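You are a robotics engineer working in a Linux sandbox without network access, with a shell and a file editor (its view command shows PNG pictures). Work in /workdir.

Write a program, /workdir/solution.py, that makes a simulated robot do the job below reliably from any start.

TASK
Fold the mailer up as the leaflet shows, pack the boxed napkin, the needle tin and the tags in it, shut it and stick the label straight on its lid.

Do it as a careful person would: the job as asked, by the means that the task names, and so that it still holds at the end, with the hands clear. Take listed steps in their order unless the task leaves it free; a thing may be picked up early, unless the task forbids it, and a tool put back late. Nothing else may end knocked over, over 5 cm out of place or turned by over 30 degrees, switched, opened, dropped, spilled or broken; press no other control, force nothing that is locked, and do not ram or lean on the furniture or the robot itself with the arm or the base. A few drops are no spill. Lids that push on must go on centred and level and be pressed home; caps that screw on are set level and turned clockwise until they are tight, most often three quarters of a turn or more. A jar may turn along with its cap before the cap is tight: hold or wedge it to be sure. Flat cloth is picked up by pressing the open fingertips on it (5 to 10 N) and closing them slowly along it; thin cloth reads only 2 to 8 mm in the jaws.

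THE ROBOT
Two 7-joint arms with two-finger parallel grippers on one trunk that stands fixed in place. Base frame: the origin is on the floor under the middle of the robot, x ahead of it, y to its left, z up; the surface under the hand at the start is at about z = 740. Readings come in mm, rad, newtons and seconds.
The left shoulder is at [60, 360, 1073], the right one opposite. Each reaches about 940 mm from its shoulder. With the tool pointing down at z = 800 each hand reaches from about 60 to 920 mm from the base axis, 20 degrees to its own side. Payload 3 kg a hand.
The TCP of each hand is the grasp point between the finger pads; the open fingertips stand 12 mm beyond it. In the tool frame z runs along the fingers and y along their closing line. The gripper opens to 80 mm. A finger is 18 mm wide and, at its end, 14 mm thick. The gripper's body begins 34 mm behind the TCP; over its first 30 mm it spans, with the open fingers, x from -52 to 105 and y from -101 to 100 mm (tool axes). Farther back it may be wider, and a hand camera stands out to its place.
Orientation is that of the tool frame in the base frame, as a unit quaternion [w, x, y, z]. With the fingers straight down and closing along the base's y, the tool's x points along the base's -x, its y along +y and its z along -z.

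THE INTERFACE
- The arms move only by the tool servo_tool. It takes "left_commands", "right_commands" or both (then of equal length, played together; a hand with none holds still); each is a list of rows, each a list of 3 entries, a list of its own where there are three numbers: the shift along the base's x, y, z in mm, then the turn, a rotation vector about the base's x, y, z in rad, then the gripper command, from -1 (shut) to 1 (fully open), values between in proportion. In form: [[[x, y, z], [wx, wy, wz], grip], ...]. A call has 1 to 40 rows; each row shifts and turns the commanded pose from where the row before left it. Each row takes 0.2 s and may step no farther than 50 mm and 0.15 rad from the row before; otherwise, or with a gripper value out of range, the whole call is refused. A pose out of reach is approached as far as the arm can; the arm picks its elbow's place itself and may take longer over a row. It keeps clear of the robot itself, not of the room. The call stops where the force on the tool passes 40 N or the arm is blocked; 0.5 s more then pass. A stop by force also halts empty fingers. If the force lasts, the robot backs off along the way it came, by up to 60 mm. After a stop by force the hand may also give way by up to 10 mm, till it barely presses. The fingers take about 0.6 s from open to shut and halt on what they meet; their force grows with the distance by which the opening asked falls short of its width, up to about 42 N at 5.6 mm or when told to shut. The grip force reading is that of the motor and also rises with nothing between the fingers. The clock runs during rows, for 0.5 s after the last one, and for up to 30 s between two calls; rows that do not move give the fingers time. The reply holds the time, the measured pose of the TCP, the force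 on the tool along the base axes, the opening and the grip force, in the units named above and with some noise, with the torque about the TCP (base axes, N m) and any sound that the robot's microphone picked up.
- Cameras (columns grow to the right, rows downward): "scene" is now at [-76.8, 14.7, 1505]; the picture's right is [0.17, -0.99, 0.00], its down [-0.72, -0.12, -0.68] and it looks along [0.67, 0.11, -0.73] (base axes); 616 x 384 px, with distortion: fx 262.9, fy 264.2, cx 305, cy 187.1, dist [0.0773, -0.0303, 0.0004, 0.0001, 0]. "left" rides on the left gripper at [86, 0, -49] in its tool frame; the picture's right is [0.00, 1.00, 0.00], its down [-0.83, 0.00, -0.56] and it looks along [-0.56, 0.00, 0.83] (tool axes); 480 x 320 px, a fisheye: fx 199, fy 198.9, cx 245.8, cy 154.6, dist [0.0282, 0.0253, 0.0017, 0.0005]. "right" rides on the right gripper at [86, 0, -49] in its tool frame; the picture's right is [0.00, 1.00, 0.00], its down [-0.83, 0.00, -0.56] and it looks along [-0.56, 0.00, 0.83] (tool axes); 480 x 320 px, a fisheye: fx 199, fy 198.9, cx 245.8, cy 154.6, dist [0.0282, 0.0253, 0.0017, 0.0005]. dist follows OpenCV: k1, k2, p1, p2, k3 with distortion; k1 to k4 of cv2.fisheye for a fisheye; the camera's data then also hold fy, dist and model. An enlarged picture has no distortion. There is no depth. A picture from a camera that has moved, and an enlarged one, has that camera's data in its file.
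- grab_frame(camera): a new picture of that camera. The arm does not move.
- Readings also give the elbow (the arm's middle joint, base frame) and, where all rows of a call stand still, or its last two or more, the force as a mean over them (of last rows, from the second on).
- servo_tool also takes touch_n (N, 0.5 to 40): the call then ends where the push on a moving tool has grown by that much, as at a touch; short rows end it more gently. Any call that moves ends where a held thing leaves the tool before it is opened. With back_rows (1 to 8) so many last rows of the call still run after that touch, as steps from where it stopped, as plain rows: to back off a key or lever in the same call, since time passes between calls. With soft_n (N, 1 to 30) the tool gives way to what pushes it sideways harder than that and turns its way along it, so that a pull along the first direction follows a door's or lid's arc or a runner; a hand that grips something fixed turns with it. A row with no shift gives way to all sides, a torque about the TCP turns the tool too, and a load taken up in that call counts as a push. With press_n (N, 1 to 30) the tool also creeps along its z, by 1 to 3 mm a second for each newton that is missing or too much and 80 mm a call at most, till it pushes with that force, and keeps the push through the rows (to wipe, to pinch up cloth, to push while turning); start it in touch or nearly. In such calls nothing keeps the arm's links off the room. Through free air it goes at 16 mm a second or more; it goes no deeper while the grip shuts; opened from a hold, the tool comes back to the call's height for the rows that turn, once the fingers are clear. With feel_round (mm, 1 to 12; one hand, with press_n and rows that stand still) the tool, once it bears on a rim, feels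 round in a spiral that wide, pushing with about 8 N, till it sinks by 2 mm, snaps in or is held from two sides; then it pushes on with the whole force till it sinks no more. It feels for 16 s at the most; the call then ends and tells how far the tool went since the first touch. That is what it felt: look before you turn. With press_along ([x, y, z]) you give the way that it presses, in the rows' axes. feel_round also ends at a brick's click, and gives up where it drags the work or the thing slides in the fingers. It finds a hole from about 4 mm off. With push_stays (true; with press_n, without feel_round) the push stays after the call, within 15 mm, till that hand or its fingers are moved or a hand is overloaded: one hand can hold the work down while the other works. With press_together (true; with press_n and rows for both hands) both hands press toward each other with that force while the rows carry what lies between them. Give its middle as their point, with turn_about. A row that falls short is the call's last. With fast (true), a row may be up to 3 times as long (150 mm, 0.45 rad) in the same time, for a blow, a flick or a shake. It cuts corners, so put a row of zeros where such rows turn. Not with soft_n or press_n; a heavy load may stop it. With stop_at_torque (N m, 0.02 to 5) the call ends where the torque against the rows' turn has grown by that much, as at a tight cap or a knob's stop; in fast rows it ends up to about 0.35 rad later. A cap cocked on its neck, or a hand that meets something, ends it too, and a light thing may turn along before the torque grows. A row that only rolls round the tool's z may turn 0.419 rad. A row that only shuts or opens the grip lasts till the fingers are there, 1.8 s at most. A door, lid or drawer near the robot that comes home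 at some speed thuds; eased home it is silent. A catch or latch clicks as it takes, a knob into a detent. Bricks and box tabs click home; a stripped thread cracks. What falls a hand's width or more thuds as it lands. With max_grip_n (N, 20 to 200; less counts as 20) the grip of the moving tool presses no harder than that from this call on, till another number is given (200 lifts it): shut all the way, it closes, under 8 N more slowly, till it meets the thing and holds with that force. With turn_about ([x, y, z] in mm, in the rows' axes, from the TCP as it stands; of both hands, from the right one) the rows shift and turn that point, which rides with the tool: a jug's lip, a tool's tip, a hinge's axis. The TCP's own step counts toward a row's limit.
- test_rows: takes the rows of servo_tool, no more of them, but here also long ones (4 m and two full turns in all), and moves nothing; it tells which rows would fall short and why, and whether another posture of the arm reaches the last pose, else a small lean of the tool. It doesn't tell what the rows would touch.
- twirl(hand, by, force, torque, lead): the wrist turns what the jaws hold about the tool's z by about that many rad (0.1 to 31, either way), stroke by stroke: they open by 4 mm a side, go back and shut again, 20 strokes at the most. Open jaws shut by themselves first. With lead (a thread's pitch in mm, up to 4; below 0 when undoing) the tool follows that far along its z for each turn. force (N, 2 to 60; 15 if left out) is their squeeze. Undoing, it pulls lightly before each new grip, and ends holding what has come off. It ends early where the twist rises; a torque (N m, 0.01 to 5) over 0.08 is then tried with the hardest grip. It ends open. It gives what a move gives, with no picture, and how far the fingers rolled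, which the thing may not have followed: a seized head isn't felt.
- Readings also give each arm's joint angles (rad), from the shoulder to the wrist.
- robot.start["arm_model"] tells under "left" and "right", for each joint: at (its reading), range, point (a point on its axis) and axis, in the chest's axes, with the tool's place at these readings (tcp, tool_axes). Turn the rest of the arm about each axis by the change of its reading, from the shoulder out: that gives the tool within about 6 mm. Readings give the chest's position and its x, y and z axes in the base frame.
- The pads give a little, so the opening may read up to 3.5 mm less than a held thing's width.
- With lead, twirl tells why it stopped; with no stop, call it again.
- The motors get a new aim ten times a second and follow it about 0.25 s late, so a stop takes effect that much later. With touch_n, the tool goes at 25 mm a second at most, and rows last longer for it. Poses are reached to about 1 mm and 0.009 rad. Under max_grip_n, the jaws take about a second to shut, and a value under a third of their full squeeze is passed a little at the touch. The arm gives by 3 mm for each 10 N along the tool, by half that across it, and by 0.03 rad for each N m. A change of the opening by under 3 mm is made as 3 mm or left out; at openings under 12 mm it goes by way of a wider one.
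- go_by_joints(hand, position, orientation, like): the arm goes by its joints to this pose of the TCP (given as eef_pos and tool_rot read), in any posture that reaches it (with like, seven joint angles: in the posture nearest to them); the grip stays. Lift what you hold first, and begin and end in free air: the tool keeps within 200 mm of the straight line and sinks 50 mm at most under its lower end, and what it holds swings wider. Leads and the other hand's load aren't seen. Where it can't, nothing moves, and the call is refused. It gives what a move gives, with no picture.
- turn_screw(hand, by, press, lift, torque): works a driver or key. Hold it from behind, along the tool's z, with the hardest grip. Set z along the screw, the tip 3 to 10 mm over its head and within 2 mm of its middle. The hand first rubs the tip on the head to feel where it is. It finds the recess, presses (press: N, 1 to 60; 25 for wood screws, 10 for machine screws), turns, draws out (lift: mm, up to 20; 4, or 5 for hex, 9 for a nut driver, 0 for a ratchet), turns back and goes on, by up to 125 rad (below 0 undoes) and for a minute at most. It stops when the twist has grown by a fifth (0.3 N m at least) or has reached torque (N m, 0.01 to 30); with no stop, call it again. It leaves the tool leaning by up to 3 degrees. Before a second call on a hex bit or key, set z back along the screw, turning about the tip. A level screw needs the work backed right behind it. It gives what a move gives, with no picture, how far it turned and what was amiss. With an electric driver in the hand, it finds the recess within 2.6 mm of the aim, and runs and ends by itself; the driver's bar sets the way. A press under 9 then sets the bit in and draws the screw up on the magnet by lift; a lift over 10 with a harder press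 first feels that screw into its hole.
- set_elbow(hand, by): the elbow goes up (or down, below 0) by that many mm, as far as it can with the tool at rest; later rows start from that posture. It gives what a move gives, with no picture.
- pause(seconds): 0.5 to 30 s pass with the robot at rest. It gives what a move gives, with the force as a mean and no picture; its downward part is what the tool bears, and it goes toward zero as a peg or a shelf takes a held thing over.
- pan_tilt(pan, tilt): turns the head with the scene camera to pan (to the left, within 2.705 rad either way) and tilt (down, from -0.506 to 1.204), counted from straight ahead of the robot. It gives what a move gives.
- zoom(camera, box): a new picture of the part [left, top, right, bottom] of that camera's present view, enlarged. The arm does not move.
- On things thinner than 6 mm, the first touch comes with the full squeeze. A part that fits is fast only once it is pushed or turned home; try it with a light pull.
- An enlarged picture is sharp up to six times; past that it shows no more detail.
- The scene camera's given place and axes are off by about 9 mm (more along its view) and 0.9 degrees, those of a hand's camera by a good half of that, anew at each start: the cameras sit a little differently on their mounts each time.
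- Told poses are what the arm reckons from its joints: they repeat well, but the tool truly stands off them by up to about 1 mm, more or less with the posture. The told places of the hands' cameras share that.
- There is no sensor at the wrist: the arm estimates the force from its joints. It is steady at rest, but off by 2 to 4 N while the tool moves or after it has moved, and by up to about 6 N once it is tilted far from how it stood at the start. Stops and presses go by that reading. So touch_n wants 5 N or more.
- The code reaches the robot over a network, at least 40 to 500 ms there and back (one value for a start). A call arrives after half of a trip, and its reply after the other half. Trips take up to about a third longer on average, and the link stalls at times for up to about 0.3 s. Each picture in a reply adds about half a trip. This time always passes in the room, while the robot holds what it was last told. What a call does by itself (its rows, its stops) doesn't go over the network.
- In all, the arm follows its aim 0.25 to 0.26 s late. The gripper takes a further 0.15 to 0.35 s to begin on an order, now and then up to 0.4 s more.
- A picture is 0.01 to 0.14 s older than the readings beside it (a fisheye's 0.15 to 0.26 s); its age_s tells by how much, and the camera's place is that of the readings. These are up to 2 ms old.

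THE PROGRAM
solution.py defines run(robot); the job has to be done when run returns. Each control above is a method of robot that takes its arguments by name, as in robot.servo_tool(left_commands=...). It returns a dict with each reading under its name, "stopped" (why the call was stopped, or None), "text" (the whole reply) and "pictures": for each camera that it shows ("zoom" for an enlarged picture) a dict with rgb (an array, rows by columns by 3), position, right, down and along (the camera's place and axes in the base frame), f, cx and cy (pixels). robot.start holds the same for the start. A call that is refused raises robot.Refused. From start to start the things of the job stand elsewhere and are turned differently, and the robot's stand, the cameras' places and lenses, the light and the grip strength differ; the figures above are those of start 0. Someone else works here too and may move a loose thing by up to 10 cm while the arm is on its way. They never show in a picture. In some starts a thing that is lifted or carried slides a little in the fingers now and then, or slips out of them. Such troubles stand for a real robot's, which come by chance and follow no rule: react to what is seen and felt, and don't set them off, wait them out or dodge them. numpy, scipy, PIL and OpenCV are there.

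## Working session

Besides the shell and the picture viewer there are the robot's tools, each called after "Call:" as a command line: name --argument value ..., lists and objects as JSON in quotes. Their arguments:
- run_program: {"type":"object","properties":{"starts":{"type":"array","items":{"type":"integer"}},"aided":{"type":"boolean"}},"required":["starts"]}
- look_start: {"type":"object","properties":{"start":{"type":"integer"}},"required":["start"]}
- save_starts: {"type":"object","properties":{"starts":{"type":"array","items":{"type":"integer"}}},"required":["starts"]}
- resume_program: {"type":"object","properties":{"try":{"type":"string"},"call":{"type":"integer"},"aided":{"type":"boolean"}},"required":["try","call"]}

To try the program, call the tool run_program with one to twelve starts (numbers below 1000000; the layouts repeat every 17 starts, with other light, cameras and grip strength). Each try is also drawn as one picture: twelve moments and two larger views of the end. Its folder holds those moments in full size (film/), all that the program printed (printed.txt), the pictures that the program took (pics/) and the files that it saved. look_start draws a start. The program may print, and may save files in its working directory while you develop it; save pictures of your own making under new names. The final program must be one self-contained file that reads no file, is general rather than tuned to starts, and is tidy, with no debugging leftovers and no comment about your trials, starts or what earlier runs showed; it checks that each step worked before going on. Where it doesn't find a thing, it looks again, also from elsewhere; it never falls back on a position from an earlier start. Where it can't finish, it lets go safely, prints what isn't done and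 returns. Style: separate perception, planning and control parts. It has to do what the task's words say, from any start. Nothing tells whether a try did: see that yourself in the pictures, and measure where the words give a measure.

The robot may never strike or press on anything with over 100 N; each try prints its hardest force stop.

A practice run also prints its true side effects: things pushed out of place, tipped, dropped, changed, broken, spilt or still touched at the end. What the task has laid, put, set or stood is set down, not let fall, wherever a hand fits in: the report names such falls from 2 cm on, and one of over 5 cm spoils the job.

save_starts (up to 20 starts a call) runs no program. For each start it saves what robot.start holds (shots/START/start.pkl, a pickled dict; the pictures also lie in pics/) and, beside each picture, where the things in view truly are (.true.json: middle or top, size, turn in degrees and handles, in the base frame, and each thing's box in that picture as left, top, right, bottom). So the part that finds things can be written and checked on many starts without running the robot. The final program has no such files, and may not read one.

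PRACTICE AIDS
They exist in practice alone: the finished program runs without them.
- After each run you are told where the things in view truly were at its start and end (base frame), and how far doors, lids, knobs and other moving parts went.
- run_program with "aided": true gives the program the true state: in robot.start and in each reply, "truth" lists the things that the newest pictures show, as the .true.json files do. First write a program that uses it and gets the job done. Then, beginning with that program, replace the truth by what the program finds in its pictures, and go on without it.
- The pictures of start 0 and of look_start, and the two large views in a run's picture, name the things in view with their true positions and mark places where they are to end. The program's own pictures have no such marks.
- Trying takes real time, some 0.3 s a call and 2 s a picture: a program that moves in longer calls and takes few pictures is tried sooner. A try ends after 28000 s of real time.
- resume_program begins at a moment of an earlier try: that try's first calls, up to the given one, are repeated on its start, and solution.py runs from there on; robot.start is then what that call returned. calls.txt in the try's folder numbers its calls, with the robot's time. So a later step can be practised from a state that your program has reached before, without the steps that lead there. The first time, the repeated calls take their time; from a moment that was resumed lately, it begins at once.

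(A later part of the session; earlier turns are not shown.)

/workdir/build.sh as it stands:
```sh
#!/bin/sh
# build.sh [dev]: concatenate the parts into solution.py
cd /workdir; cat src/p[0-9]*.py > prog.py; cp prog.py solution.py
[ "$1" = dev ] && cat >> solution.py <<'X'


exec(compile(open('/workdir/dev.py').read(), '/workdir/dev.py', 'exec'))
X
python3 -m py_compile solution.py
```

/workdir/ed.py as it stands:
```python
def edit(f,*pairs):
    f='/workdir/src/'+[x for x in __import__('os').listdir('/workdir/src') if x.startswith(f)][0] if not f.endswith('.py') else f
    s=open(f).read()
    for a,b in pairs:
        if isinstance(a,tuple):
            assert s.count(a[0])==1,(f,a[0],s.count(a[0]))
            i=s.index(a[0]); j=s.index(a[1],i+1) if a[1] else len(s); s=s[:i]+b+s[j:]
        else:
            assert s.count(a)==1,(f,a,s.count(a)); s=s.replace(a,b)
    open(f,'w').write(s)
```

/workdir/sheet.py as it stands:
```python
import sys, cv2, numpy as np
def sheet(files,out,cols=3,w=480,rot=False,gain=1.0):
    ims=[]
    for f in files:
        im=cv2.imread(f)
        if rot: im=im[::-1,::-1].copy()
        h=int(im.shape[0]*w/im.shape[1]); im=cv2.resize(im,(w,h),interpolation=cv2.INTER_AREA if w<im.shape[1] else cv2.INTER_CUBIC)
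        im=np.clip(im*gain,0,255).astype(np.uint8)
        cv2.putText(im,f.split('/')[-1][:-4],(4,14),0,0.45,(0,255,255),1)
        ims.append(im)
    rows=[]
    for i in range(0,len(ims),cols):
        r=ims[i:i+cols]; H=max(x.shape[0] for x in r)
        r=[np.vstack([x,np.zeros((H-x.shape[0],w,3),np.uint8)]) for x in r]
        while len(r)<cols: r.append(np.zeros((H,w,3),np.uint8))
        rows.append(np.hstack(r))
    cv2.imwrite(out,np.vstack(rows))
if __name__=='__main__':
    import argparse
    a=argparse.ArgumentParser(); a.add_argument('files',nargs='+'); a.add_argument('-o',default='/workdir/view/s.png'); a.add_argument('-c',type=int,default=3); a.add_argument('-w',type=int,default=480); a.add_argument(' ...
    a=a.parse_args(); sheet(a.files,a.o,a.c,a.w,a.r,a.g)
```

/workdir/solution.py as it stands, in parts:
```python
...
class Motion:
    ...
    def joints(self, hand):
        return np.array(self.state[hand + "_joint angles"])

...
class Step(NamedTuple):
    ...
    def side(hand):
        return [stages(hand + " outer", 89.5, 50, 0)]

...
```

Call:
run_program --starts '[83,15,49]' --aided true

```text
start 83: the program ran to its end; ended at 71 s after 35 calls; force stops 0; side effects: none; picture: runs/120_start83/film.png
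truly, at the start (base frame, mm): mailer middle [498.0, 267.0, 741.0], turned -35.0 degrees; boxed napkin middle [609.0, -213.0, 754.0], turned -9.0 degrees; mailer inside top [500.0, 270.0, 743.0], turned -35.0 degrees; needle tin middle [547.0, -283.0, 754.0], turned -16.0 degrees; tags middle [641.0, -300.0, 754.0], turned -7.0 degrees; label middle [626.0, -119.0, 821.0], turned -11.0 degrees; mailer right back ear middle [634.0, 274.0, 741.0], turned to 0.0 degrees (shut 90.0, open 0.0); mailer right outer wall middle [598.0, 198.0, 741.0], turned to -0.0 degrees (shut 90.0, open 0.0); mailer back wall middle [546.0, 336.0, 741.0], turned to -0.0 degrees (shut 90.0, open 0.0); mailer right wall top middle [627.0, 178.0, 741.0], turned to -0.0 degrees (shut 90.0, open 0.0); mailer right front ear middle [540.0, 138.0, 741.0], turned to -0.0 degrees (shut 90.0, open 0.0); mailer right inner wall middle [656.0, 158.0, 741.0], turned to -0.0 degrees (shut 90.0, open 0.0); mailer right lid wing middle [676.0, 347.0, 741.0], turned to 0.0 degrees (shut 90.0, open 0.0); mailer front wall middle [451.0, 198.0, 741.0], turned to 0.0 degrees (shut 90.0, open 0.0); mailer lid middle [593.0, 404.0, 741.0], turned to -0.0 degrees (shut 90.0, open 0.0); order board middle [617.0, -169.0, 743.0], turned -11.0 degrees
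truly, at the end (base frame, mm): mailer middle [498.0, 267.0, 741.0], turned -35.0 degrees; boxed napkin middle [609.0, -213.0, 754.0], turned -9.0 degrees; mailer inside top [500.0, 270.0, 743.0], turned -35.0 degrees; needle tin middle [547.0, -283.0, 754.0], turned -16.0 degrees; tags middle [641.0, -300.0, 754.0], turned -7.0 degrees; label middle [626.0, -119.0, 821.0], turned -11.0 degrees; mailer right front ear middle [540.0, 138.0, 741.0], turned to -0.0 degrees (shut 90.0, open 0.0); mailer front wall middle [451.0, 198.0, 741.0], turned to 0.0 degrees (shut 90.0, open 0.0); mailer left outer wall middle [399.0, 336.0, 741.0], turned to -0.0 degrees (shut 90.0, open 0.0); mailer left back ear middle [456.0, 396.0, 741.0], turned to 0.0 degrees (shut 90.0, open 0.0); mailer back wall middle [546.0, 336.0, 741.0], turned to -0.0 degrees (shut 90.0, open 0.0); mailer right outer wall middle [598.0, 198.0, 741.0], turned to -0.0 degrees (shut 90.0, open 0.0); mailer left wall top middle [369.0, 356.0, 741.0], turned to -0.0 degrees (shut 90.0, open 0.0); mailer left front ear middle [363.0, 260.0, 741.0], turned to -0.0 degrees (shut 90.0, open 0.0); mailer right wall top middle [627.0, 178.0, 741.0], turned to -0.0 degrees (shut 90.0, open 0.0); mailer left inner wall middle [340.0, 376.0, 741.0], turned to -0.0 degrees (shut 90.0, open 0.0)
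truly, parts that move: mailer right back ear turns from 90 (shut) to 0 (open) degrees: 0 at the start, 0 to 0 on the way, 0 at the end; mailer right outer wall turns from 90 (shut) to 0 (open) degrees: -0 at the start, -0 to -0 on the way, -0 at the end; mailer back wall turns from 90 (shut) to 0 (open) degrees: -0 at the start, -0 to -0 on the way, -0 at the end; mailer right wall top turns from 90 (shut) to 0 (open) degrees: -0 at the start, -0 to -0 on the way, -0 at the end; mailer right front ear turns from 90 (shut) to 0 (open) degrees: -0 at the start, -0 to -0 on the way, -0 at the end; mailer right inner wall turns from 90 (shut) to 0 (open) degrees: -0 at the start, -0 to -0 on the way, -0 at the end; mailer right lid wing turns from 90 (shut) to 0 (open) degrees: 0 at the start, 0 to 0 on the way, 0 at the end; mailer front wall turns from 90 (shut) to 0 (open) degrees: 0 at the start, 0 to 0 on the way, 0 at the end
== variant 2 frame (531, 207, -89)
before [0.61, 0.37, -0.48, 2.5, 1.35, 0.78, 0.52] (230,288,1342) [0.68, 0.57, 0.01, 1.86, -0.01, 0.71, 0.68] (247,-208,1294)
straddled [0.61, 0.37, -0.48, 2.5, 1.35, 0.78, 0.52] (231,288,1342) [1.13, 0.85, -0.38, 1.66, 0.48, 0.71, 0.48] (211,-114,1225)
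palm [0.61, 0.37, -0.48, 2.5, 1.35, 0.78, 0.52] (231,288,1342) [1.15, 0.88, -0.41, 1.62, 0.42, 0.76, 0.55] (208,-107,1217)
== variant 2 frame (505, 225, -95)
before [0.46, 0.32, -0.4, 2.54, 1.22, 0.77, 0.47] (228,311,1349) [0.72, 0.52, 0.04, 1.95, -0.03, 0.67, 0.86] (231,-207,1306)
straddled [0.46, 0.32, -0.4, 2.54, 1.22, 0.77, 0.47] (228,312,1349) [1.2, 0.82, -0.39, 1.71, 0.49, 0.68, 0.63] (192,-107,1232)
palm [0.46, 0.32, -0.4, 2.54, 1.22, 0.77, 0.47] (228,312,1349) [1.22, 0.86, -0.42, 1.66, 0.44, 0.75, 0.69] (190,-101,1223)

start 15: the program ran to its end; ended at 106 s after 49 calls; force stops 0; side effects: none; picture: runs/120_start15/film.png
truly, at the start (base frame, mm): mailer middle [498.0, 267.0, 741.0], turned -35.0 degrees; boxed napkin middle [609.0, -213.0, 754.0], turned -9.0 degrees; mailer inside top [500.0, 270.0, 743.0], turned -35.0 degrees; needle tin middle [547.0, -283.0, 754.0], turned -16.0 degrees; tags middle [641.0, -300.0, 754.0], turned -7.0 degrees; label middle [626.0, -119.0, 821.0], turned -11.0 degrees; mailer front wall middle [451.0, 198.0, 741.0], turned to 0.0 degrees (shut 90.0, open 0.0); mailer right front ear middle [540.0, 138.0, 741.0], turned to -0.0 degrees (shut 90.0, open 0.0); mailer right outer wall middle [598.0, 198.0, 741.0], turned to -0.0 degrees (shut 90.0, open 0.0); mailer back wall middle [546.0, 336.0, 741.0], turned to -0.0 degrees (shut 90.0, open 0.0); mailer left front ear middle [363.0, 260.0, 741.0], turned to -0.0 degrees (shut 90.0, open 0.0); mailer left outer wall middle [399.0, 336.0, 741.0], turned to -0.0 degrees (shut 90.0, open 0.0); mailer right back ear middle [634.0, 274.0, 741.0], turned to 0.0 degrees (shut 90.0, open 0.0); mailer right wall top middle [627.0, 178.0,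 741.0], turned to -0.0 degrees (shut 90.0, open 0.0); label feeder middle [635.0, -74.0, 783.0], turned -11.0 degrees; mailer left back ear middle [456.0, 396.0, 741.0], turned to 0.0 degrees (shut 90.0, open 0.0)
truly, at the end (base frame, mm): mailer middle [498.0, 267.0, 741.0], turned -35.0 degrees; boxed napkin middle [609.0, -213.0, 754.0], turned -9.0 degrees; mailer inside top [500.0, 270.0, 743.0], turned -35.0 degrees; needle tin middle [547.0, -283.0, 754.0], turned -16.0 degrees; tags middle [641.0, -300.0, 754.0], turned -7.0 degrees; label middle [626.0, -119.0, 821.0], turned -11.0 degrees; mailer right back ear middle [634.0, 274.0, 741.0], turned to 0.0 degrees (shut 90.0, open 0.0); mailer back wall middle [546.0, 336.0, 741.0], turned to -0.0 degrees (shut 90.0, open 0.0); mailer right outer wall middle [598.0, 198.0, 741.0], turned to -0.0 degrees (shut 90.0, open 0.0); mailer right wall top middle [627.0, 178.0, 741.0], turned to -0.0 degrees (shut 90.0, open 0.0); mailer right lid wing middle [676.0, 347.0, 741.0], turned to 0.0 degrees (shut 90.0, open 0.0); mailer lid middle [593.0, 404.0, 741.0], turned to -0.0 degrees (shut 90.0, open 0.0); mailer right front ear middle [540.0, 138.0, 741.0], turned to -0.0 degrees (shut 90.0, open 0.0); mailer front wall middle [451.0, 198.0, 741.0], turned to 0.0 degrees (shut 90.0, open 0.0); mailer right inner wall middle [656.0, 158.0, 741.0], turned to -0.0 degrees (shut 90.0, open 0.0); mailer left back ear middle [456.0, 396.0, 741.0], turned to 0.0 degrees (shut 90.0, open 0.0)
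truly, parts that move: mailer front wall turns from 90 (shut) to 0 (open) degrees: 0 at the start, 0 to 0 on the way, 0 at the end; mailer right front ear turns from 90 (shut) to 0 (open) degrees: -0 at the start, -0 to -0 on the way, -0 at the end; mailer right outer wall turns from 90 (shut) to 0 (open) degrees: -0 at the start, -0 to -0 on the way, -0 at the end; mailer back wall turns from 90 (shut) to 0 (open) degrees: -0 at the start, -0 to -0 on the way, -0 at the end; mailer left front ear turns from 90 (shut) to 0 (open) degrees: -0 at the start, -0 to -0 on the way, -0 at the end; mailer left outer wall turns from 90 (shut) to 0 (open) degrees: -0 at the start, -0 to -0 on the way, -0 at the end; mailer right back ear turns from 90 (shut) to 0 (open) degrees: 0 at the start, 0 to 0 on the way, 0 at the end; mailer right wall top turns from 90 (shut) to 0 (open) degrees: -0 at the start, -0 to -0 on the way, -0 at the end
== variant 0 frame (545, 222, -93)
before [-0.08, 0.29, 0.04, 2.35, -0.03, 0.51, -0.07] (229,370,1352) [0.44, 0.8, 0.5, 1.9, 0.73, 0.1, 1.64] (294,-205,1240)
straddled [-0.15, 0.45, 0.22, 2.38, -0.18, 0.34, 0.17] (270,374,1323) [0.44, 0.8, 0.5, 1.9, 0.73, 0.1, 1.64] (294,-205,1240)
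palm [-0.04, 0.45, 0.12, 2.37, -0.27, 0.33, 0.27] (272,359,1321) [0.44, 0.8, 0.5, 1.9, 0.73, 0.1, 1.64] (294,-205,1240)
changed
== variant 0 frame (550, 190, -98)
before [0.11, 0.33, -0.08, 2.28, 0.05, 0.54, -0.15] (240,347,1345) [0.39, 0.78, 0.55, 1.97, 0.83, 0.02, 1.6] (295,-216,1249)
straddled [0.04, 0.47, 0.11, 2.32, -0.04, 0.36, 0.04] (275,341,1318) [0.39, 0.78, 0.54, 1.97, 0.83, 0.02, 1.6] (295,-216,1249)
palm [0.14, 0.48, 0.02, 2.31, -0.13, 0.35, 0.14] (276,328,1316) [0.39, 0.78, 0.54, 1.97, 0.83, 0.02, 1.6] (295,-216,1249)
changed

start 49: the program ran to its end; ended at 112 s after 49 calls; force stops 0; side effects: none; picture: runs/120_start49/film.png
truly, at the start (base frame, mm): mailer middle [498.0, 267.0, 741.0], turned -35.0 degrees; boxed napkin middle [609.0, -213.0, 754.0], turned -9.0 degrees; mailer inside top [500.0, 270.0, 743.0], turned -35.0 degrees; needle tin middle [547.0, -283.0, 754.0], turned -16.0 degrees; tags middle [641.0, -300.0, 754.0], turned -7.0 degrees; label middle [626.0, -119.0, 821.0], turned -11.0 degrees; mailer right outer wall middle [598.0, 198.0, 741.0], turned to -0.0 degrees (shut 90.0, open 0.0); mailer right front ear middle [540.0, 138.0, 741.0], turned to -0.0 degrees (shut 90.0, open 0.0); mailer front wall middle [451.0, 198.0, 741.0], turned to 0.0 degrees (shut 90.0, open 0.0); mailer right wall top middle [627.0, 178.0, 741.0], turned to -0.0 degrees (shut 90.0, open 0.0); mailer right back ear middle [634.0, 274.0, 741.0], turned to 0.0 degrees (shut 90.0, open 0.0); mailer back wall middle [546.0, 336.0, 741.0], turned to -0.0 degrees (shut 90.0, open 0.0); mailer right inner wall middle [656.0, 158.0, 741.0], turned to -0.0 degrees (shut 90.0, open 0.0); mailer left front ear middle [363.0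, 260.0, 741.0], turned to -0.0 degrees (shut 90.0, open 0.0); mailer left outer wall middle [399.0, 336.0, 741.0], turned to -0.0 degrees (shut 90.0, open 0.0); mailer right lid wing middle [676.0, 347.0, 741.0], turned to 0.0 degrees (shut 90.0, open 0.0)
truly, at the end (base frame, mm): mailer middle [498.0, 267.0, 741.0], turned -35.0 degrees; boxed napkin middle [609.0, -213.0, 754.0], turned -9.0 degrees; mailer inside top [500.0, 270.0, 743.0], turned -35.0 degrees; needle tin middle [547.0, -283.0, 754.0], turned -16.0 degrees; tags middle [641.0, -300.0, 754.0], turned -7.0 degrees; label middle [626.0, -119.0, 821.0], turned -11.0 degrees; mailer back wall middle [546.0, 336.0, 741.0], turned to -0.0 degrees (shut 90.0, open 0.0); mailer left back ear middle [456.0, 396.0, 741.0], turned to 0.0 degrees (shut 90.0, open 0.0); mailer left outer wall middle [399.0, 336.0, 741.0], turned to -0.0 degrees (shut 90.0, open 0.0); mailer left wall top middle [369.0, 356.0, 741.0], turned to -0.0 degrees (shut 90.0, open 0.0); mailer front wall middle [451.0, 198.0, 741.0], turned to 0.0 degrees (shut 90.0, open 0.0); mailer lid middle [593.0, 404.0, 741.0], turned to -0.0 degrees (shut 90.0, open 0.0); mailer left lid wing middle [509.0, 461.0, 741.0], turned to 0.0 degrees (shut 90.0, open 0.0); mailer left front ear middle [363.0, 260.0, 741.0], turned to -0.0 degrees (shut 90.0, open 0.0); mailer right back ear middle [634.0, 274.0, 741.0], turned to 0.0 degrees (shut 90.0, open 0.0); mailer left inner wall middle [340.0, 376.0, 741.0], turned to -0.0 degrees (shut 90.0, open 0.0)
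truly, parts that move: mailer right outer wall turns from 90 (shut) to 0 (open) degrees: -0 at the start, -0 to -0 on the way, -0 at the end; mailer right front ear turns from 90 (shut) to 0 (open) degrees: -0 at the start, -0 to -0 on the way, -0 at the end; mailer front wall turns from 90 (shut) to 0 (open) degrees: 0 at the start, 0 to 0 on the way, 0 at the end; mailer right wall top turns from 90 (shut) to 0 (open) degrees: -0 at the start, -0 to -0 on the way, -0 at the end; mailer right back ear turns from 90 (shut) to 0 (open) degrees: 0 at the start, 0 to 0 on the way, 0 at the end; mailer back wall turns from 90 (shut) to 0 (open) degrees: -0 at the start, -0 to -0 on the way, -0 at the end; mailer right inner wall turns from 90 (shut) to 0 (open) degrees: -0 at the start, -0 to -0 on the way, -0 at the end; mailer left front ear turns from 90 (shut) to 0 (open) degrees: -0 at the start, -0 to -0 on the way, -0 at the end
== variant 1 frame (531, 207, -89)
before [0.04, 0.24, -0.05, 2.43, 0.03, 0.48, -0.02] (214,358,1361) [0.45, 0.75, 0.48, 1.95, 0.85, 0.16, 1.48] (286,-209,1254)
straddled [0.04, 0.41, 0.09, 2.44, 0.0, 0.29, 0.14] (260,345,1331) [0.45, 0.75, 0.48, 1.94, 0.85, 0.16, 1.48] (286,-209,1254)
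palm [0.16, 0.42, -0.02, 2.43, -0.1, 0.3, 0.26] (262,329,1328) [0.45, 0.75, 0.48, 1.95, 0.85, 0.16, 1.48] (286,-209,1254)
changed
== variant 1 frame (490, 240, -84)
before [0.0, 0.13, -0.1, 2.61, 0.03, 0.41, -0.01] (181,367,1376) [0.49, 0.76, 0.5, 1.94, 0.81, 0.16, 1.49] (280,-198,1251)
straddled [0.1, 0.32, 0.0, 2.61, 0.16, 0.2, 0.05] (238,342,1347) [0.49, 0.76, 0.5, 1.95, 0.81, 0.16, 1.49] (281,-198,1251)
palm [0.24, 0.34, -0.13, 2.6, 0.04, 0.21, 0.18] (241,327,1343) [0.49, 0.76, 0.5, 1.95, 0.81, 0.16, 1.49] (281,-198,1251)
changed
```

```bash
cd /workdir; python3 - <<'E'
from ed import edit
edit('p7',
('motion.joints(hand) + side.side * self.ELBOW_OUT','motion.joints(hand) + self.ELBOW_OUT'),
('np.array([0.35, 0, -0.35, 0, 0.4, 0, -0.3])','np.array([-0.35, 0, 0.35, 0, -0.4, 0, 0.3])'))
E
./build.sh; python3 unused.py; awk 'length>120' solution.py | wc -l; diff sol_v2.py solution.py; grep -H . runs/11[17]_start*/printed.txt | grep -v "The job is done" | cut -c1-200; for d in runs/117_start*; do tail -1 $d/calls.txt; done | tr '\n' ';'
```

```text
def run 2498
0
1482c1482
<     def go(self, moves, step=40.0, turn_step=0.14, slack=16.0, pinching=None):
---
>     def go(self, moves, step=40.0, turn_step=0.14, slack=16.0, pinching=None, partly=False):
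1485c1485
<         The move ends if the pinching hand loses its card.
---
>         The move ends if the pinching hand loses its card. With partly, as far as the arm can go is far enough.
1494a1495,1496
>                 if partly:
>                     return
1513c1515
<         """After a stop, ease the hands back to their poses, a holding hand first."""
---
>         """After a stop, ease the hands back to their poses, a holding hand first. Card may slide in the fingers."""
1516c1518,1519
<                 if self._play({hand: self._rows({hand: [poses[hand]]}, 1.2, 0.14)[hand][:40]})["stopped"]:
---
>                 stop = self._play({hand: self._rows({hand: [poses[hand]]}, 1.2, 0.14)[hand][:40]})["stopped"]
>                 if stop and "left the tool" not in stop:
1812c1815
<         self.motion.go({hand: self.motion.aim(hand).drawn_back(45)}, step=20)
---
>         self.motion.go({hand: self.motion.aim(hand).drawn_back(45)}, step=20, partly=True)
1880a1884
>     ELBOW_OUT = np.array([-0.35, 0, 0.35, 0, -0.4, 0, 0.3])  # Leaves room for the other arm beside a leaning hand.
2068a2073
>             motion.swing(hand, motion.aim(hand), motion.joints(hand) + self.ELBOW_OUT)
2136,2137c2141,2146
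<         self._roll_in(hand, side)
<         self._lock(hand, side)
---
>         try:
>             self._roll_in(hand, side)
>             self._lock(hand, side)
>         except Trouble:
>             motion.grip(hand, 80)  # An unlocked inner wall clings to narrow fingers like a barb.
>             raise
runs/111_start68/printed.txt:Trying to crease the left inner wall: the blank did not follow the hands.
runs/111_start69/printed.txt:Trying to shut the lid: the lid has not stayed shut.
runs/111_start69/printed.txt:Trying to shut the lid: the lid has not stayed shut.
runs/111_start69/printed.txt:Trying to shut the lid: the lid has not stayed shut.
runs/111_start69/printed.txt:Trying to shut the lid: the lid has not stayed shut.
runs/111_start69/printed.txt:Not done: shut the lid; lay the label on the lid; press the label on.
runs/111_start76/printed.txt:Trying to pack the boxed napkin: the fingers do not hold the boxed napkin.
runs/111_start78/printed.txt:Trying to pack the needle tin: a swing was stopped: stopped (right hand): the held thing left the tool; the commanded pose is now the measured one.
runs/117_start83/printed.txt:Trying to lock the left wall: a move was stopped: stopped in row 8 (left hand): the held thing left the tool; the commanded pose is now the measured one.
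runs/117_start83/printed.txt:Trying to lock the left wall: a pose was out of reach.
runs/117_start83/printed.txt:Trying to lock the left wall: the mailer cannot be made out.
runs/117_start83/printed.txt:Trying to lock the left wall: the mailer cannot be made out.
runs/117_start83/printed.txt:Not done: lock the left wall; lock the right wall; tip the lid's wings in; set the box ready; pack the boxed napkin; pack the needle tin; pack the tags; shut the lid; lay 
runs/117_start87/printed.txt:Trying to raise the front and back walls: the mailer has slid from under the hands.
763 1440.3 s go_by_joints;804 1491.8 s go_by_joints;820 1719.0 s go_by_joints;549 949.2 s go_by_joints;792 1399.5 s go_by_joints;808 1376.4 s go_by_joints;796 1581.6 s go_by_joints;826 1572.1 s go_by_joints;784 1419.3 s go_by_joints;794 1386.9 s go_by_joints;800 1604.6 s go_by_joints;799 1547.0 s go_by_joints;
```

View /workdir/runs/117_start82/film.png

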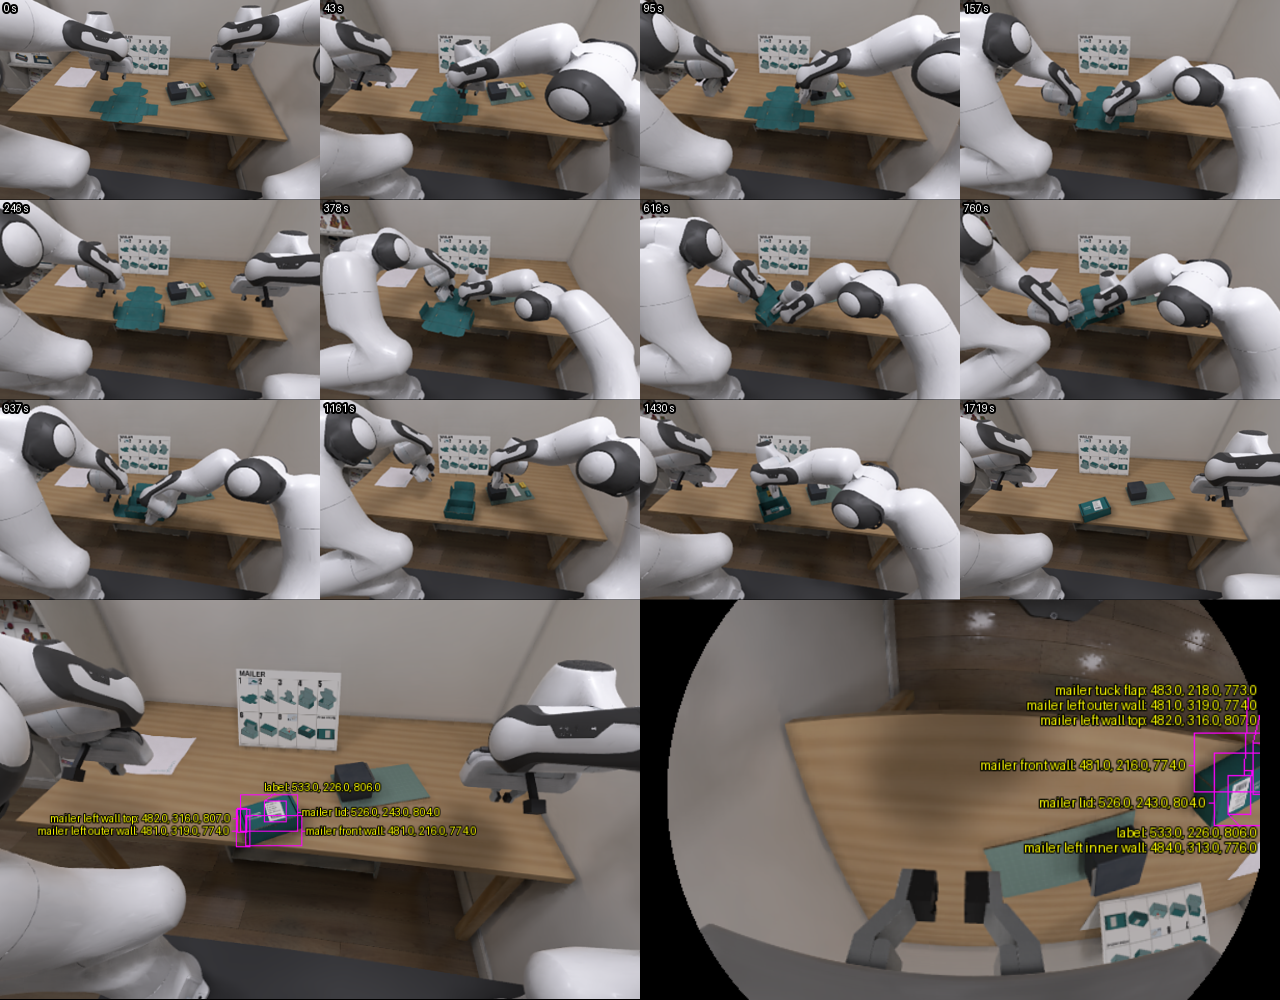

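```bash
cd /workdir; grep -n "class LabelGrip" -A62 src/p4_moves.py; grep -n "def lay_label" -A62 src/p8_rest.py; cp solution.py sol_v3.py; ls view | head -60
```

```text
368:class LabelGrip(NamedTuple):
369-    """A nearly level hand that pinches a label's free end and bends it upward.
370-
371-    The hand comes askew by the slant, and the middle of its pads is at x and y on the label.
372-    """
373-
374-    slant: float
375-    x: float
376-    y: float = -30.0
377-
378-    @property
379-    def slope(self):
380-        return np.interp(abs(self.slant), (0, 25, 45, 60), (30, 33, 40, 46))
381-
382-    @property
383-    def hang(self):
384-        return self.slope + 7 * cos(self.slope)
385-
386-    def _at(self, point, width):
387-        axes = max((rx(-self.slope) @ rz(self.slant) @ tool(spin, 0, -90) for spin in (90, -90)),
388-                   key=lambda axes: axes[2, 0])
389-        return touching(point + np.array([self.x, 0, 0]), axes, width, (0, 0, 5))
390-
391-    def at_feeder(self, y, z, width=0.0):
392-        return self._at((0, self.y + y, FEEDER_TOP + z), width)
393-
394-    def taking(self):
395-        return [self.at_feeder(*way) for way in ((-40, 130, 36), (-35, 4, 36), (0, 3, 36), (10, 130))]
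396-
397-    def _round_far_edge(self, angle, chord):
398-        return LABEL_PLACE + (0, LABEL_LENGTH / 2 - 1, 0) + rx(-angle) @ (0, chord * (self.y - LABEL_LENGTH / 2), 0)
399-
400-    def held(self, height):
401-        """The pose with the label's far edge at the height over its place."""
402-        return self._at(self._round_far_edge(self.hang, 1.0), 0.0).raised(height)
403-
404-    def held_plane(self, height):
405-        """The middle and the axes of the label in that pose."""
406-        axes = rx(-self.hang)
407-        return self._round_far_edge(self.hang, 1.0) + (0, 0, height) - self.y * axes[:, 1], axes
408-
409-    def landing(self):
410-        """The pads circle the far edge, so that the label settles on the lid from there."""
411-        return [self._at(self._round_far_edge(angle, chord), 0.0)
412-                for angle, chord in zip(np.linspace(self.hang, 19, 5), np.linspace(1, 0.95, 5))]
413-
414-    def loosed(self, width, back=0.0):
415-        """The last pose of the landing, with the upper finger raised."""
416-        return self.landing()[-1].opened(width).shifted(*rx(-self.slope) @ (0, 0, width / 2) - (0, back, 0))
417-
418-    def laying(self):
419-        return [self.held(110), self.landing()[-1], self.loosed(12, 55)]
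420-
421-    def slipped(self, label):
422-        """The grip, given the frame in which the label shows in its plane."""
423-        x, y, _ = label.to_local(BASE.to_base((self.x, self.y, 0)))
424-        return LabelGrip(self.slant - label.yaw, x, y)
425-
426-    def watch(self):
427-        """The other hand's camera facing the held label, clear of this hand."""
428-        return touching(LABEL_PLACE + rz(self.slant) @ (0, 145, 175), rz(self.slant) @ tool(90, -30, 25), 0.0, CAMERA)
429-
430-    def pin(self, z):
229:    def lay_label(self):
230-        bench, motion = self.bench, self.motion
231-        if not bench.source:
232-            self._take_label()
233-        self._line_up()
234-        grip = self.grip
235-        motion.swing("left", grip.waiting())
236-        motion.go({"right": [grip.held(20), *grip.landing()]}, step=3)
237-        motion.go({"left": grip.pin(8)}, step=15)
238-        motion.go({"left": grip.pin(-4)}, step=1.5)
239-        motion.go({"right": [grip.loosed(width) for width in (6, 12, 12, 12)]})
240-        bench.source = None
241-        motion.go({"right": grip.loosed(12, 33)}, step=2)
242-        motion.go({"left": [grip.pin(10), grip.waiting()]}, step=10)
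243-        motion.go({"right": grip.loosed(12, 55).raised(90)}, step=10)
244-
245-    def _see_label(self):
246-        """Where the label lies on the lid."""
247-        expected = Block(self.bench.mailer.moved(*LABEL_PLACE[:2]), LABEL_WIDTH, LABEL_LENGTH, LID_TOP - 2, LID_TOP - 2)
248-        label, score = find_block(self.bench.eyes.views("left"), "label", expected, span=30, turns=30)
249-        if score < FOUND:
250-            raise Trouble("the label does not show on the lid")
251-        return label.frame
252-
253-    def press_label(self):
254-        bench, motion = self.bench, self.motion
255-        bench.approach({"left": touching(LABEL_PLACE + (0, 28, 0), tool(), 0.0)}, 35)
256-        motion.frame = self._see_label()
257-        motion.go({"left": dabs()[0]}, step=10)
258-        motion.go({"left": dabs()}, step=2)
259-        motion.rise(["left"], 130)
260-        if abs(self._see_label().yaw - bench.mailer.yaw) > 5:
261-            print("The label is not straight.")
a.png
all0.png
all1.png
b.png
layouts.png
s.png
```

```bash
cd /workdir; grep -n -B2 -A2 "^LABEL_PLACE" src/*.py; ls runs/117_start82/pics/*.png | sort -t/ -k4 -n | tail -3; F=$(ls runs/117_start82/pics/*left.png | sort -t/ -k4 -n | tail -1); python3 sheet.py $F runs/117_start83/pics/544_left.png runs/117_start83/pics/590_zoom.png -w 640 -c 2 -g 1.2
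```

```text
src/p4_moves.py-363-
src/p4_moves.py-364-
src/p4_moves.py:365:LABEL_PLACE = np.array([20.0, 1.5, LID_TOP])
src/p4_moves.py-366-
src/p4_moves.py-367-
runs/117_start82/pics/870_zoom.png
runs/117_start82/pics/873_left.png
runs/117_start82/pics/885_left.png
```

View /workdir/view/s.png

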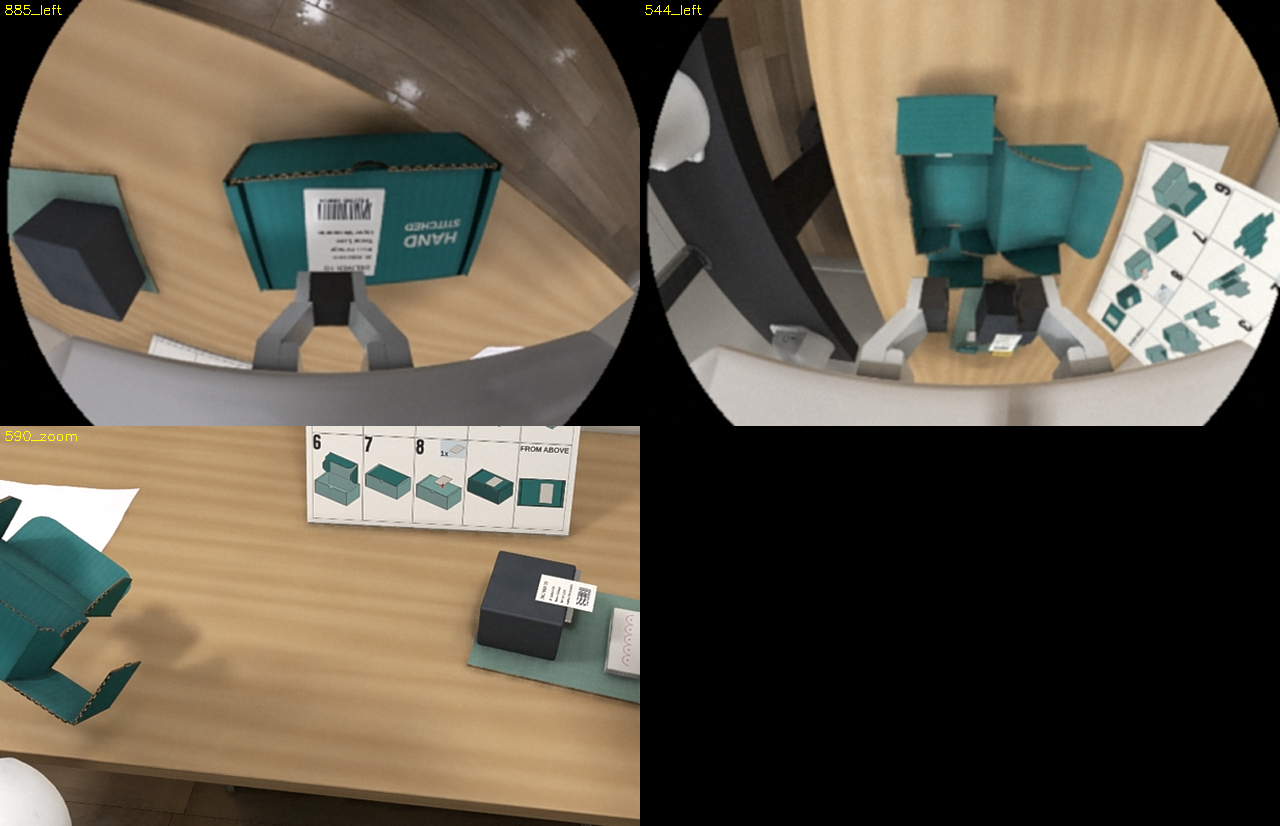

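```bash
cd /workdir; cmp solution.py sol_v3.py && tail -8 solution.py
```

```text
def run(robot):
    bench = Bench(robot)
    remaining = steps(bench)
    while remaining and perform(bench, remaining[0]):
        remaining.pop(0)
    leave(bench)
    print("Not done: " + "; ".join(step.name for step in remaining) + "." if remaining else "The job is done.")
```

Call:
run_program --starts '[92,93,94,95,96,97,98,99,100,101,102,103]'

```text
start 92: the program ran to its end; ended at 1315 s after 774 calls; force stops 0; side effects: none; picture: runs/121_start92/film.png
truly, at the start (base frame, mm): mailer middle [623.0, 246.0, 741.0], turned -88.0 degrees; boxed napkin middle [746.0, -246.0, 754.0], turned -22.0 degrees; mailer inside top [627.0, 246.0, 743.0], turned -88.0 degrees; needle tin middle [670.0, -300.0, 754.0], turned -29.0 degrees; tags middle [757.0, -339.0, 754.0], turned -20.0 degrees; label middle [784.0, -159.0, 821.0], turned -24.0 degrees; mailer front wall middle [539.0, 242.0, 741.0], turned to 0.0 degrees (shut 90.0, open 0.0); mailer right front ear middle [545.0, 135.0, 741.0], turned to -0.0 degrees (shut 90.0, open 0.0); mailer left front ear middle [536.0, 350.0, 741.0], turned to -0.0 degrees (shut 90.0, open 0.0); mailer right outer wall middle [628.0, 125.0, 741.0], turned to -0.0 degrees (shut 90.0, open 0.0); mailer left outer wall middle [618.0, 367.0, 741.0], turned to -0.0 degrees (shut 90.0, open 0.0); mailer right wall top middle [629.0, 89.0, 741.0], turned to -0.0 degrees (shut 90.0, open 0.0); mailer back wall middle [707.0, 249.0, 741.0], turned to -0.0 degrees (shut 90.0, open 0.0); order board middle [764.0, -205.0, 743.0], turned -24.0 degrees; mailer left wall top middle [616.0, 402.0, 741.0], turned to -0.0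 degrees (shut 90.0, open 0.0); mailer right inner wall middle [631.0, 54.0, 741.0], turned to -0.0 degrees (shut 90.0, open 0.0)
truly, at the end (base frame, mm): mailer middle [527.0, 206.0, 741.0], turned -89.0 degrees; label middle [527.0, 184.0, 806.0], turned -90.0 degrees; mailer left wall top middle [526.0, 291.0, 807.0], turned to 83.6 degrees (shut 90.0, open 0.0); mailer left outer wall middle [526.0, 295.0, 774.0], turned to 89.6 degrees (shut 90.0, open 0.0); mailer left inner wall middle [526.0, 287.0, 776.0], turned to 95.7 degrees (shut 90.0, open 0.0); mailer lid middle [528.0, 206.0, 804.0], turned to 91.5 degrees (shut 90.0, open 0.0); mailer front wall middle [475.0, 205.0, 774.0], turned to 89.2 degrees (shut 90.0, open 0.0); mailer tuck flap middle [478.0, 205.0, 773.0], turned to 88.1 degrees (shut 90.0, open 0.0)
truly, parts that move: mailer front wall turns from 90 (shut) to 0 (open) degrees: 0 at the start, -0.1 to 150.1 on the way, 89.2 at the end; mailer right front ear turns from 90 (shut) to 0 (open) degrees: -0 at the start, -37.2 to 159.2 on the way, 89.5 at the end; mailer left front ear turns from 90 (shut) to 0 (open) degrees: -0 at the start, -37.2 to 162.7 on the way, 89.5 at the end; mailer right outer wall turns from 90 (shut) to 0 (open) degrees: -0 at the start, -0.1 to 90.5 on the way, 89.6 at the end; mailer left outer wall turns from 90 (shut) to 0 (open) degrees: -0 at the start, -1.5 to 90.5 on the way, 89.6 at the end; mailer right wall top turns from 90 (shut) to 0 (open) degrees: -0 at the start, -2.3 to 91.7 on the way, 89.1 at the end; mailer back wall turns from 90 (shut) to 0 (open) degrees: -0 at the start, -0.1 to 148.9 on the way, 91.2 at the end; mailer left wall top turns from 90 (shut) to 0 (open) degrees: -0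 at the start, -0.4 to 86.5 on the way, 83.6 at the end
The job is done.

start 93: the program ran to its end; ended at 1368 s after 803 calls; force stops 0; side effects: none; picture: runs/121_start93/film.png
truly, at the start (base frame, mm): mailer middle [631.0, 234.0, 741.0], turned -37.0 degrees; boxed napkin middle [682.0, -138.0, 754.0], turned 99.0 degrees; mailer inside top [633.0, 238.0, 743.0], turned -37.0 degrees; needle tin middle [768.0, -176.0, 754.0], turned 92.0 degrees; tags middle [756.0, -81.0, 754.0], turned 101.0 degrees; label middle [588.0, -150.0, 821.0], turned 97.0 degrees; mailer left back ear middle [596.0, 365.0, 741.0], turned to 0.0 degrees (shut 90.0, open 0.0); mailer left outer wall middle [535.0, 308.0, 741.0], turned to -0.0 degrees (shut 90.0, open 0.0); mailer back wall middle [682.0, 301.0, 741.0], turned to -0.0 degrees (shut 90.0, open 0.0); mailer left lid wing middle [652.0, 428.0, 741.0], turned to 0.0 degrees (shut 90.0, open 0.0); mailer left wall top middle [506.0, 330.0, 741.0], turned to -0.0 degrees (shut 90.0, open 0.0); mailer left inner wall middle [479.0, 351.0, 741.0], turned to -0.0 degrees (shut 90.0, open 0.0); mailer lid middle [732.0, 367.0, 741.0], turned to -0.0 degrees (shut 90.0, open 0.0); mailer left front ear middle [495.0, 234.0, 741.0], turned to -0.0 degrees (shut 90.0, open 0.0); mailer front wall middle [580.0, 168.0, 741.0], turned to 0.0 degrees (shut 90.0, open 0.0); label feeder middle [543.0, -155.0, 783.0], turned 97.0 degrees
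truly, at the end (base frame, mm): mailer middle [540.0, 201.0, 741.0], turned -69.0 degrees; label middle [546.0, 180.0, 806.0], turned -69.0 degrees; label feeder middle [543.0, -155.0, 783.0], turned 97.0 degrees; mailer left wall top middle [510.0, 281.0, 807.0], turned to 90.0 degrees (shut 90.0, open 0.0); mailer left outer wall middle [508.0, 284.0, 774.0], turned to 89.6 degrees (shut 90.0, open 0.0); mailer left inner wall middle [511.0, 277.0, 775.0], turned to 89.4 degrees (shut 90.0, open 0.0); order board middle [638.0, -144.0, 743.0], turned 97.0 degrees; mailer lid middle [541.0, 201.0, 804.0], turned to 91.5 degrees (shut 90.0, open 0.0)
truly, parts that move: mailer left back ear turns from 90 (shut) to 0 (open) degrees: 0 at the start, -26.8 to 148.3 on the way, 89.5 at the end; mailer left outer wall turns from 90 (shut) to 0 (open) degrees: -0 at the start, -1.5 to 90.5 on the way, 89.6 at the end; mailer back wall turns from 90 (shut) to 0 (open) degrees: -0 at the start, -0.1 to 147.4 on the way, 91.2 at the end; mailer left lid wing turns from 90 (shut) to 0 (open) degrees: 0 at the start, 0 to 170 on the way, 96.2 at the end; mailer left wall top turns from 90 (shut) to 0 (open) degrees: -0 at the start, -0.4 to 93.5 on the way, 90 at the end; mailer left inner wall turns from 90 (shut) to 0 (open) degrees: -0 at the start, -26.9 to 154.5 on the way, 89.4 at the end; mailer lid turns from 90 (shut) to 0 (open) degrees: -0 at the start, -140 to 91.5 on the way, 91.5 at the end; mailer left front ear turns from 90 (shut) to 0 (open) degrees: -0 at the start, -35.9 to 155.6 on the way, 89.4 at the end
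The job is done.

start 94: the program ran to its end; ended at 1441 s after 850 calls; force stops 0; side effects: none; picture: runs/121_start94/film.png
truly, at the start (base frame, mm): mailer middle [664.0, 215.0, 741.0], turned -65.0 degrees; boxed napkin middle [817.0, -197.0, 754.0], turned 78.0 degrees; mailer inside top [667.0, 217.0, 743.0], turned -65.0 degrees; needle tin middle [884.0, -262.0, 754.0], turned 71.0 degrees; tags middle [906.0, -169.0, 754.0], turned 80.0 degrees; label middle [724.0, -175.0, 821.0], turned 76.0 degrees; mailer left outer wall middle [612.0, 325.0, 741.0], turned to -0.0 degrees (shut 90.0, open 0.0); mailer left front ear middle [543.0, 277.0, 741.0], turned to -0.0 degrees (shut 90.0, open 0.0); mailer left wall top middle [596.0, 357.0, 741.0], turned to -0.0 degrees (shut 90.0, open 0.0); label feeder middle [680.0, -164.0, 783.0], turned 76.0 degrees; mailer left inner wall middle [581.0, 389.0, 741.0], turned to -0.0 degrees (shut 90.0, open 0.0); mailer front wall middle [588.0, 179.0, 741.0], turned to 0.0 degrees (shut 90.0, open 0.0); mailer left back ear middle [692.0, 348.0, 741.0], turned to 0.0 degrees (shut 90.0, open 0.0); mailer back wall middle [740.0, 251.0, 741.0], turned to -0.0 degrees (shut 90.0, open 0.0); mailer left lid wing middle [771.0, 377.0, 741.0], turned to 0.0 degrees (shut 90.0, open 0.0); mailer right front ear middle [635.0, 83.0, 741.0], turned to -0.0 degrees (shut 90.0, open 0.0)
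truly, at the end (base frame, mm): mailer middle [566.0, 201.0, 741.0], turned -60.0 degrees; label middle [577.0, 184.0, 806.0], turned -63.0 degrees; mailer left wall top middle [523.0, 275.0, 806.0], turned to 90.8 degrees (shut 90.0, open 0.0); label feeder middle [681.0, -164.0, 783.0], turned 77.0 degrees; mailer left outer wall middle [522.0, 278.0, 774.0], turned to 89.6 degrees (shut 90.0, open 0.0); mailer left inner wall middle [525.0, 272.0, 775.0], turned to 88.6 degrees (shut 90.0, open 0.0); mailer left lid wing middle [531.0, 266.0, 781.0], turned to 98.5 degrees (shut 90.0, open 0.0); mailer left front ear middle [498.0, 261.0, 773.0], turned to 89.4 degrees (shut 90.0, open 0.0); mailer lid middle [566.0, 201.0, 804.0], turned to 91.5 degrees (shut 90.0, open 0.0)
truly, parts that move: mailer left outer wall turns from 90 (shut) to 0 (open) degrees: -0 at the start, -1.7 to 90.5 on the way, 89.6 at the end; mailer left front ear turns from 90 (shut) to 0 (open) degrees: -0 at the start, -47.2 to 156.6 on the way, 89.4 at the end; mailer left wall top turns from 90 (shut) to 0 (open) degrees: -0 at the start, -1.1 to 94 on the way, 90.8 at the end; mailer left inner wall turns from 90 (shut) to 0 (open) degrees: -0 at the start, -27.3 to 154.5 on the way, 88.6 at the end; mailer front wall turns from 90 (shut) to 0 (open) degrees: 0 at the start, -0.6 to 152.7 on the way, 89.2 at the end; mailer left back ear turns from 90 (shut) to 0 (open) degrees: 0 at the start, -31.5 to 153.6 on the way, 89.5 at the end; mailer back wall turns from 90 (shut) to 0 (open) degrees: -0 at the start, -0.1 to 149.1 on the way, 91.2 at the end; mailer left lid wing turns from 90 (shut) to 0 (open) degrees: 0 at the start, 0 to 170.7 on the way, 98.5 at the end
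The job is done.

start 95: the program ran to its end; ended at 1379 s after 792 calls; force stops 0; side effects: none; picture: runs/121_start95/film.png
truly, at the start (base frame, mm): mailer middle [453.0, 136.0, 741.0], turned -86.0 degrees; boxed napkin middle [512.0, -239.0, 754.0], turned -173.0 degrees; mailer inside top [457.0, 136.0, 743.0], turned -86.0 degrees; needle tin middle [553.0, -155.0, 754.0], turned -180.0 degrees; tags middle [457.0, -163.0, 754.0], turned -171.0 degrees; label middle [521.0, -334.0, 821.0], turned -175.0 degrees; mailer back wall middle [537.0, 142.0, 741.0], turned to -0.0 degrees (shut 90.0, open 0.0); mailer right back ear middle [544.0, 35.0, 741.0], turned to 0.0 degrees (shut 90.0, open 0.0); mailer lid middle [619.0, 148.0, 741.0], turned to -0.0 degrees (shut 90.0, open 0.0); label feeder middle [525.0, -379.0, 783.0], turned -175.0 degrees; mailer right lid wing middle [627.0, 48.0, 741.0], turned to 0.0 degrees (shut 90.0, open 0.0); mailer right outer wall middle [462.0, 15.0, 741.0], turned to -0.0 degrees (shut 90.0, open 0.0); mailer left back ear middle [527.0, 249.0, 741.0], turned to 0.0 degrees (shut 90.0, open 0.0); mailer tuck flap middle [698.0, 154.0, 741.0], turned to -0.0 degrees (shut 90.0, open 0.0); mailer left lid wing middle [611.0, 249.0, 741.0], turned to 0.0 degrees (shut 90.0, open 0.0); mailer right wall top middle [465.0, -21.0, 741.0], turned to -0.0 degrees (shut 90.0, open 0.0)
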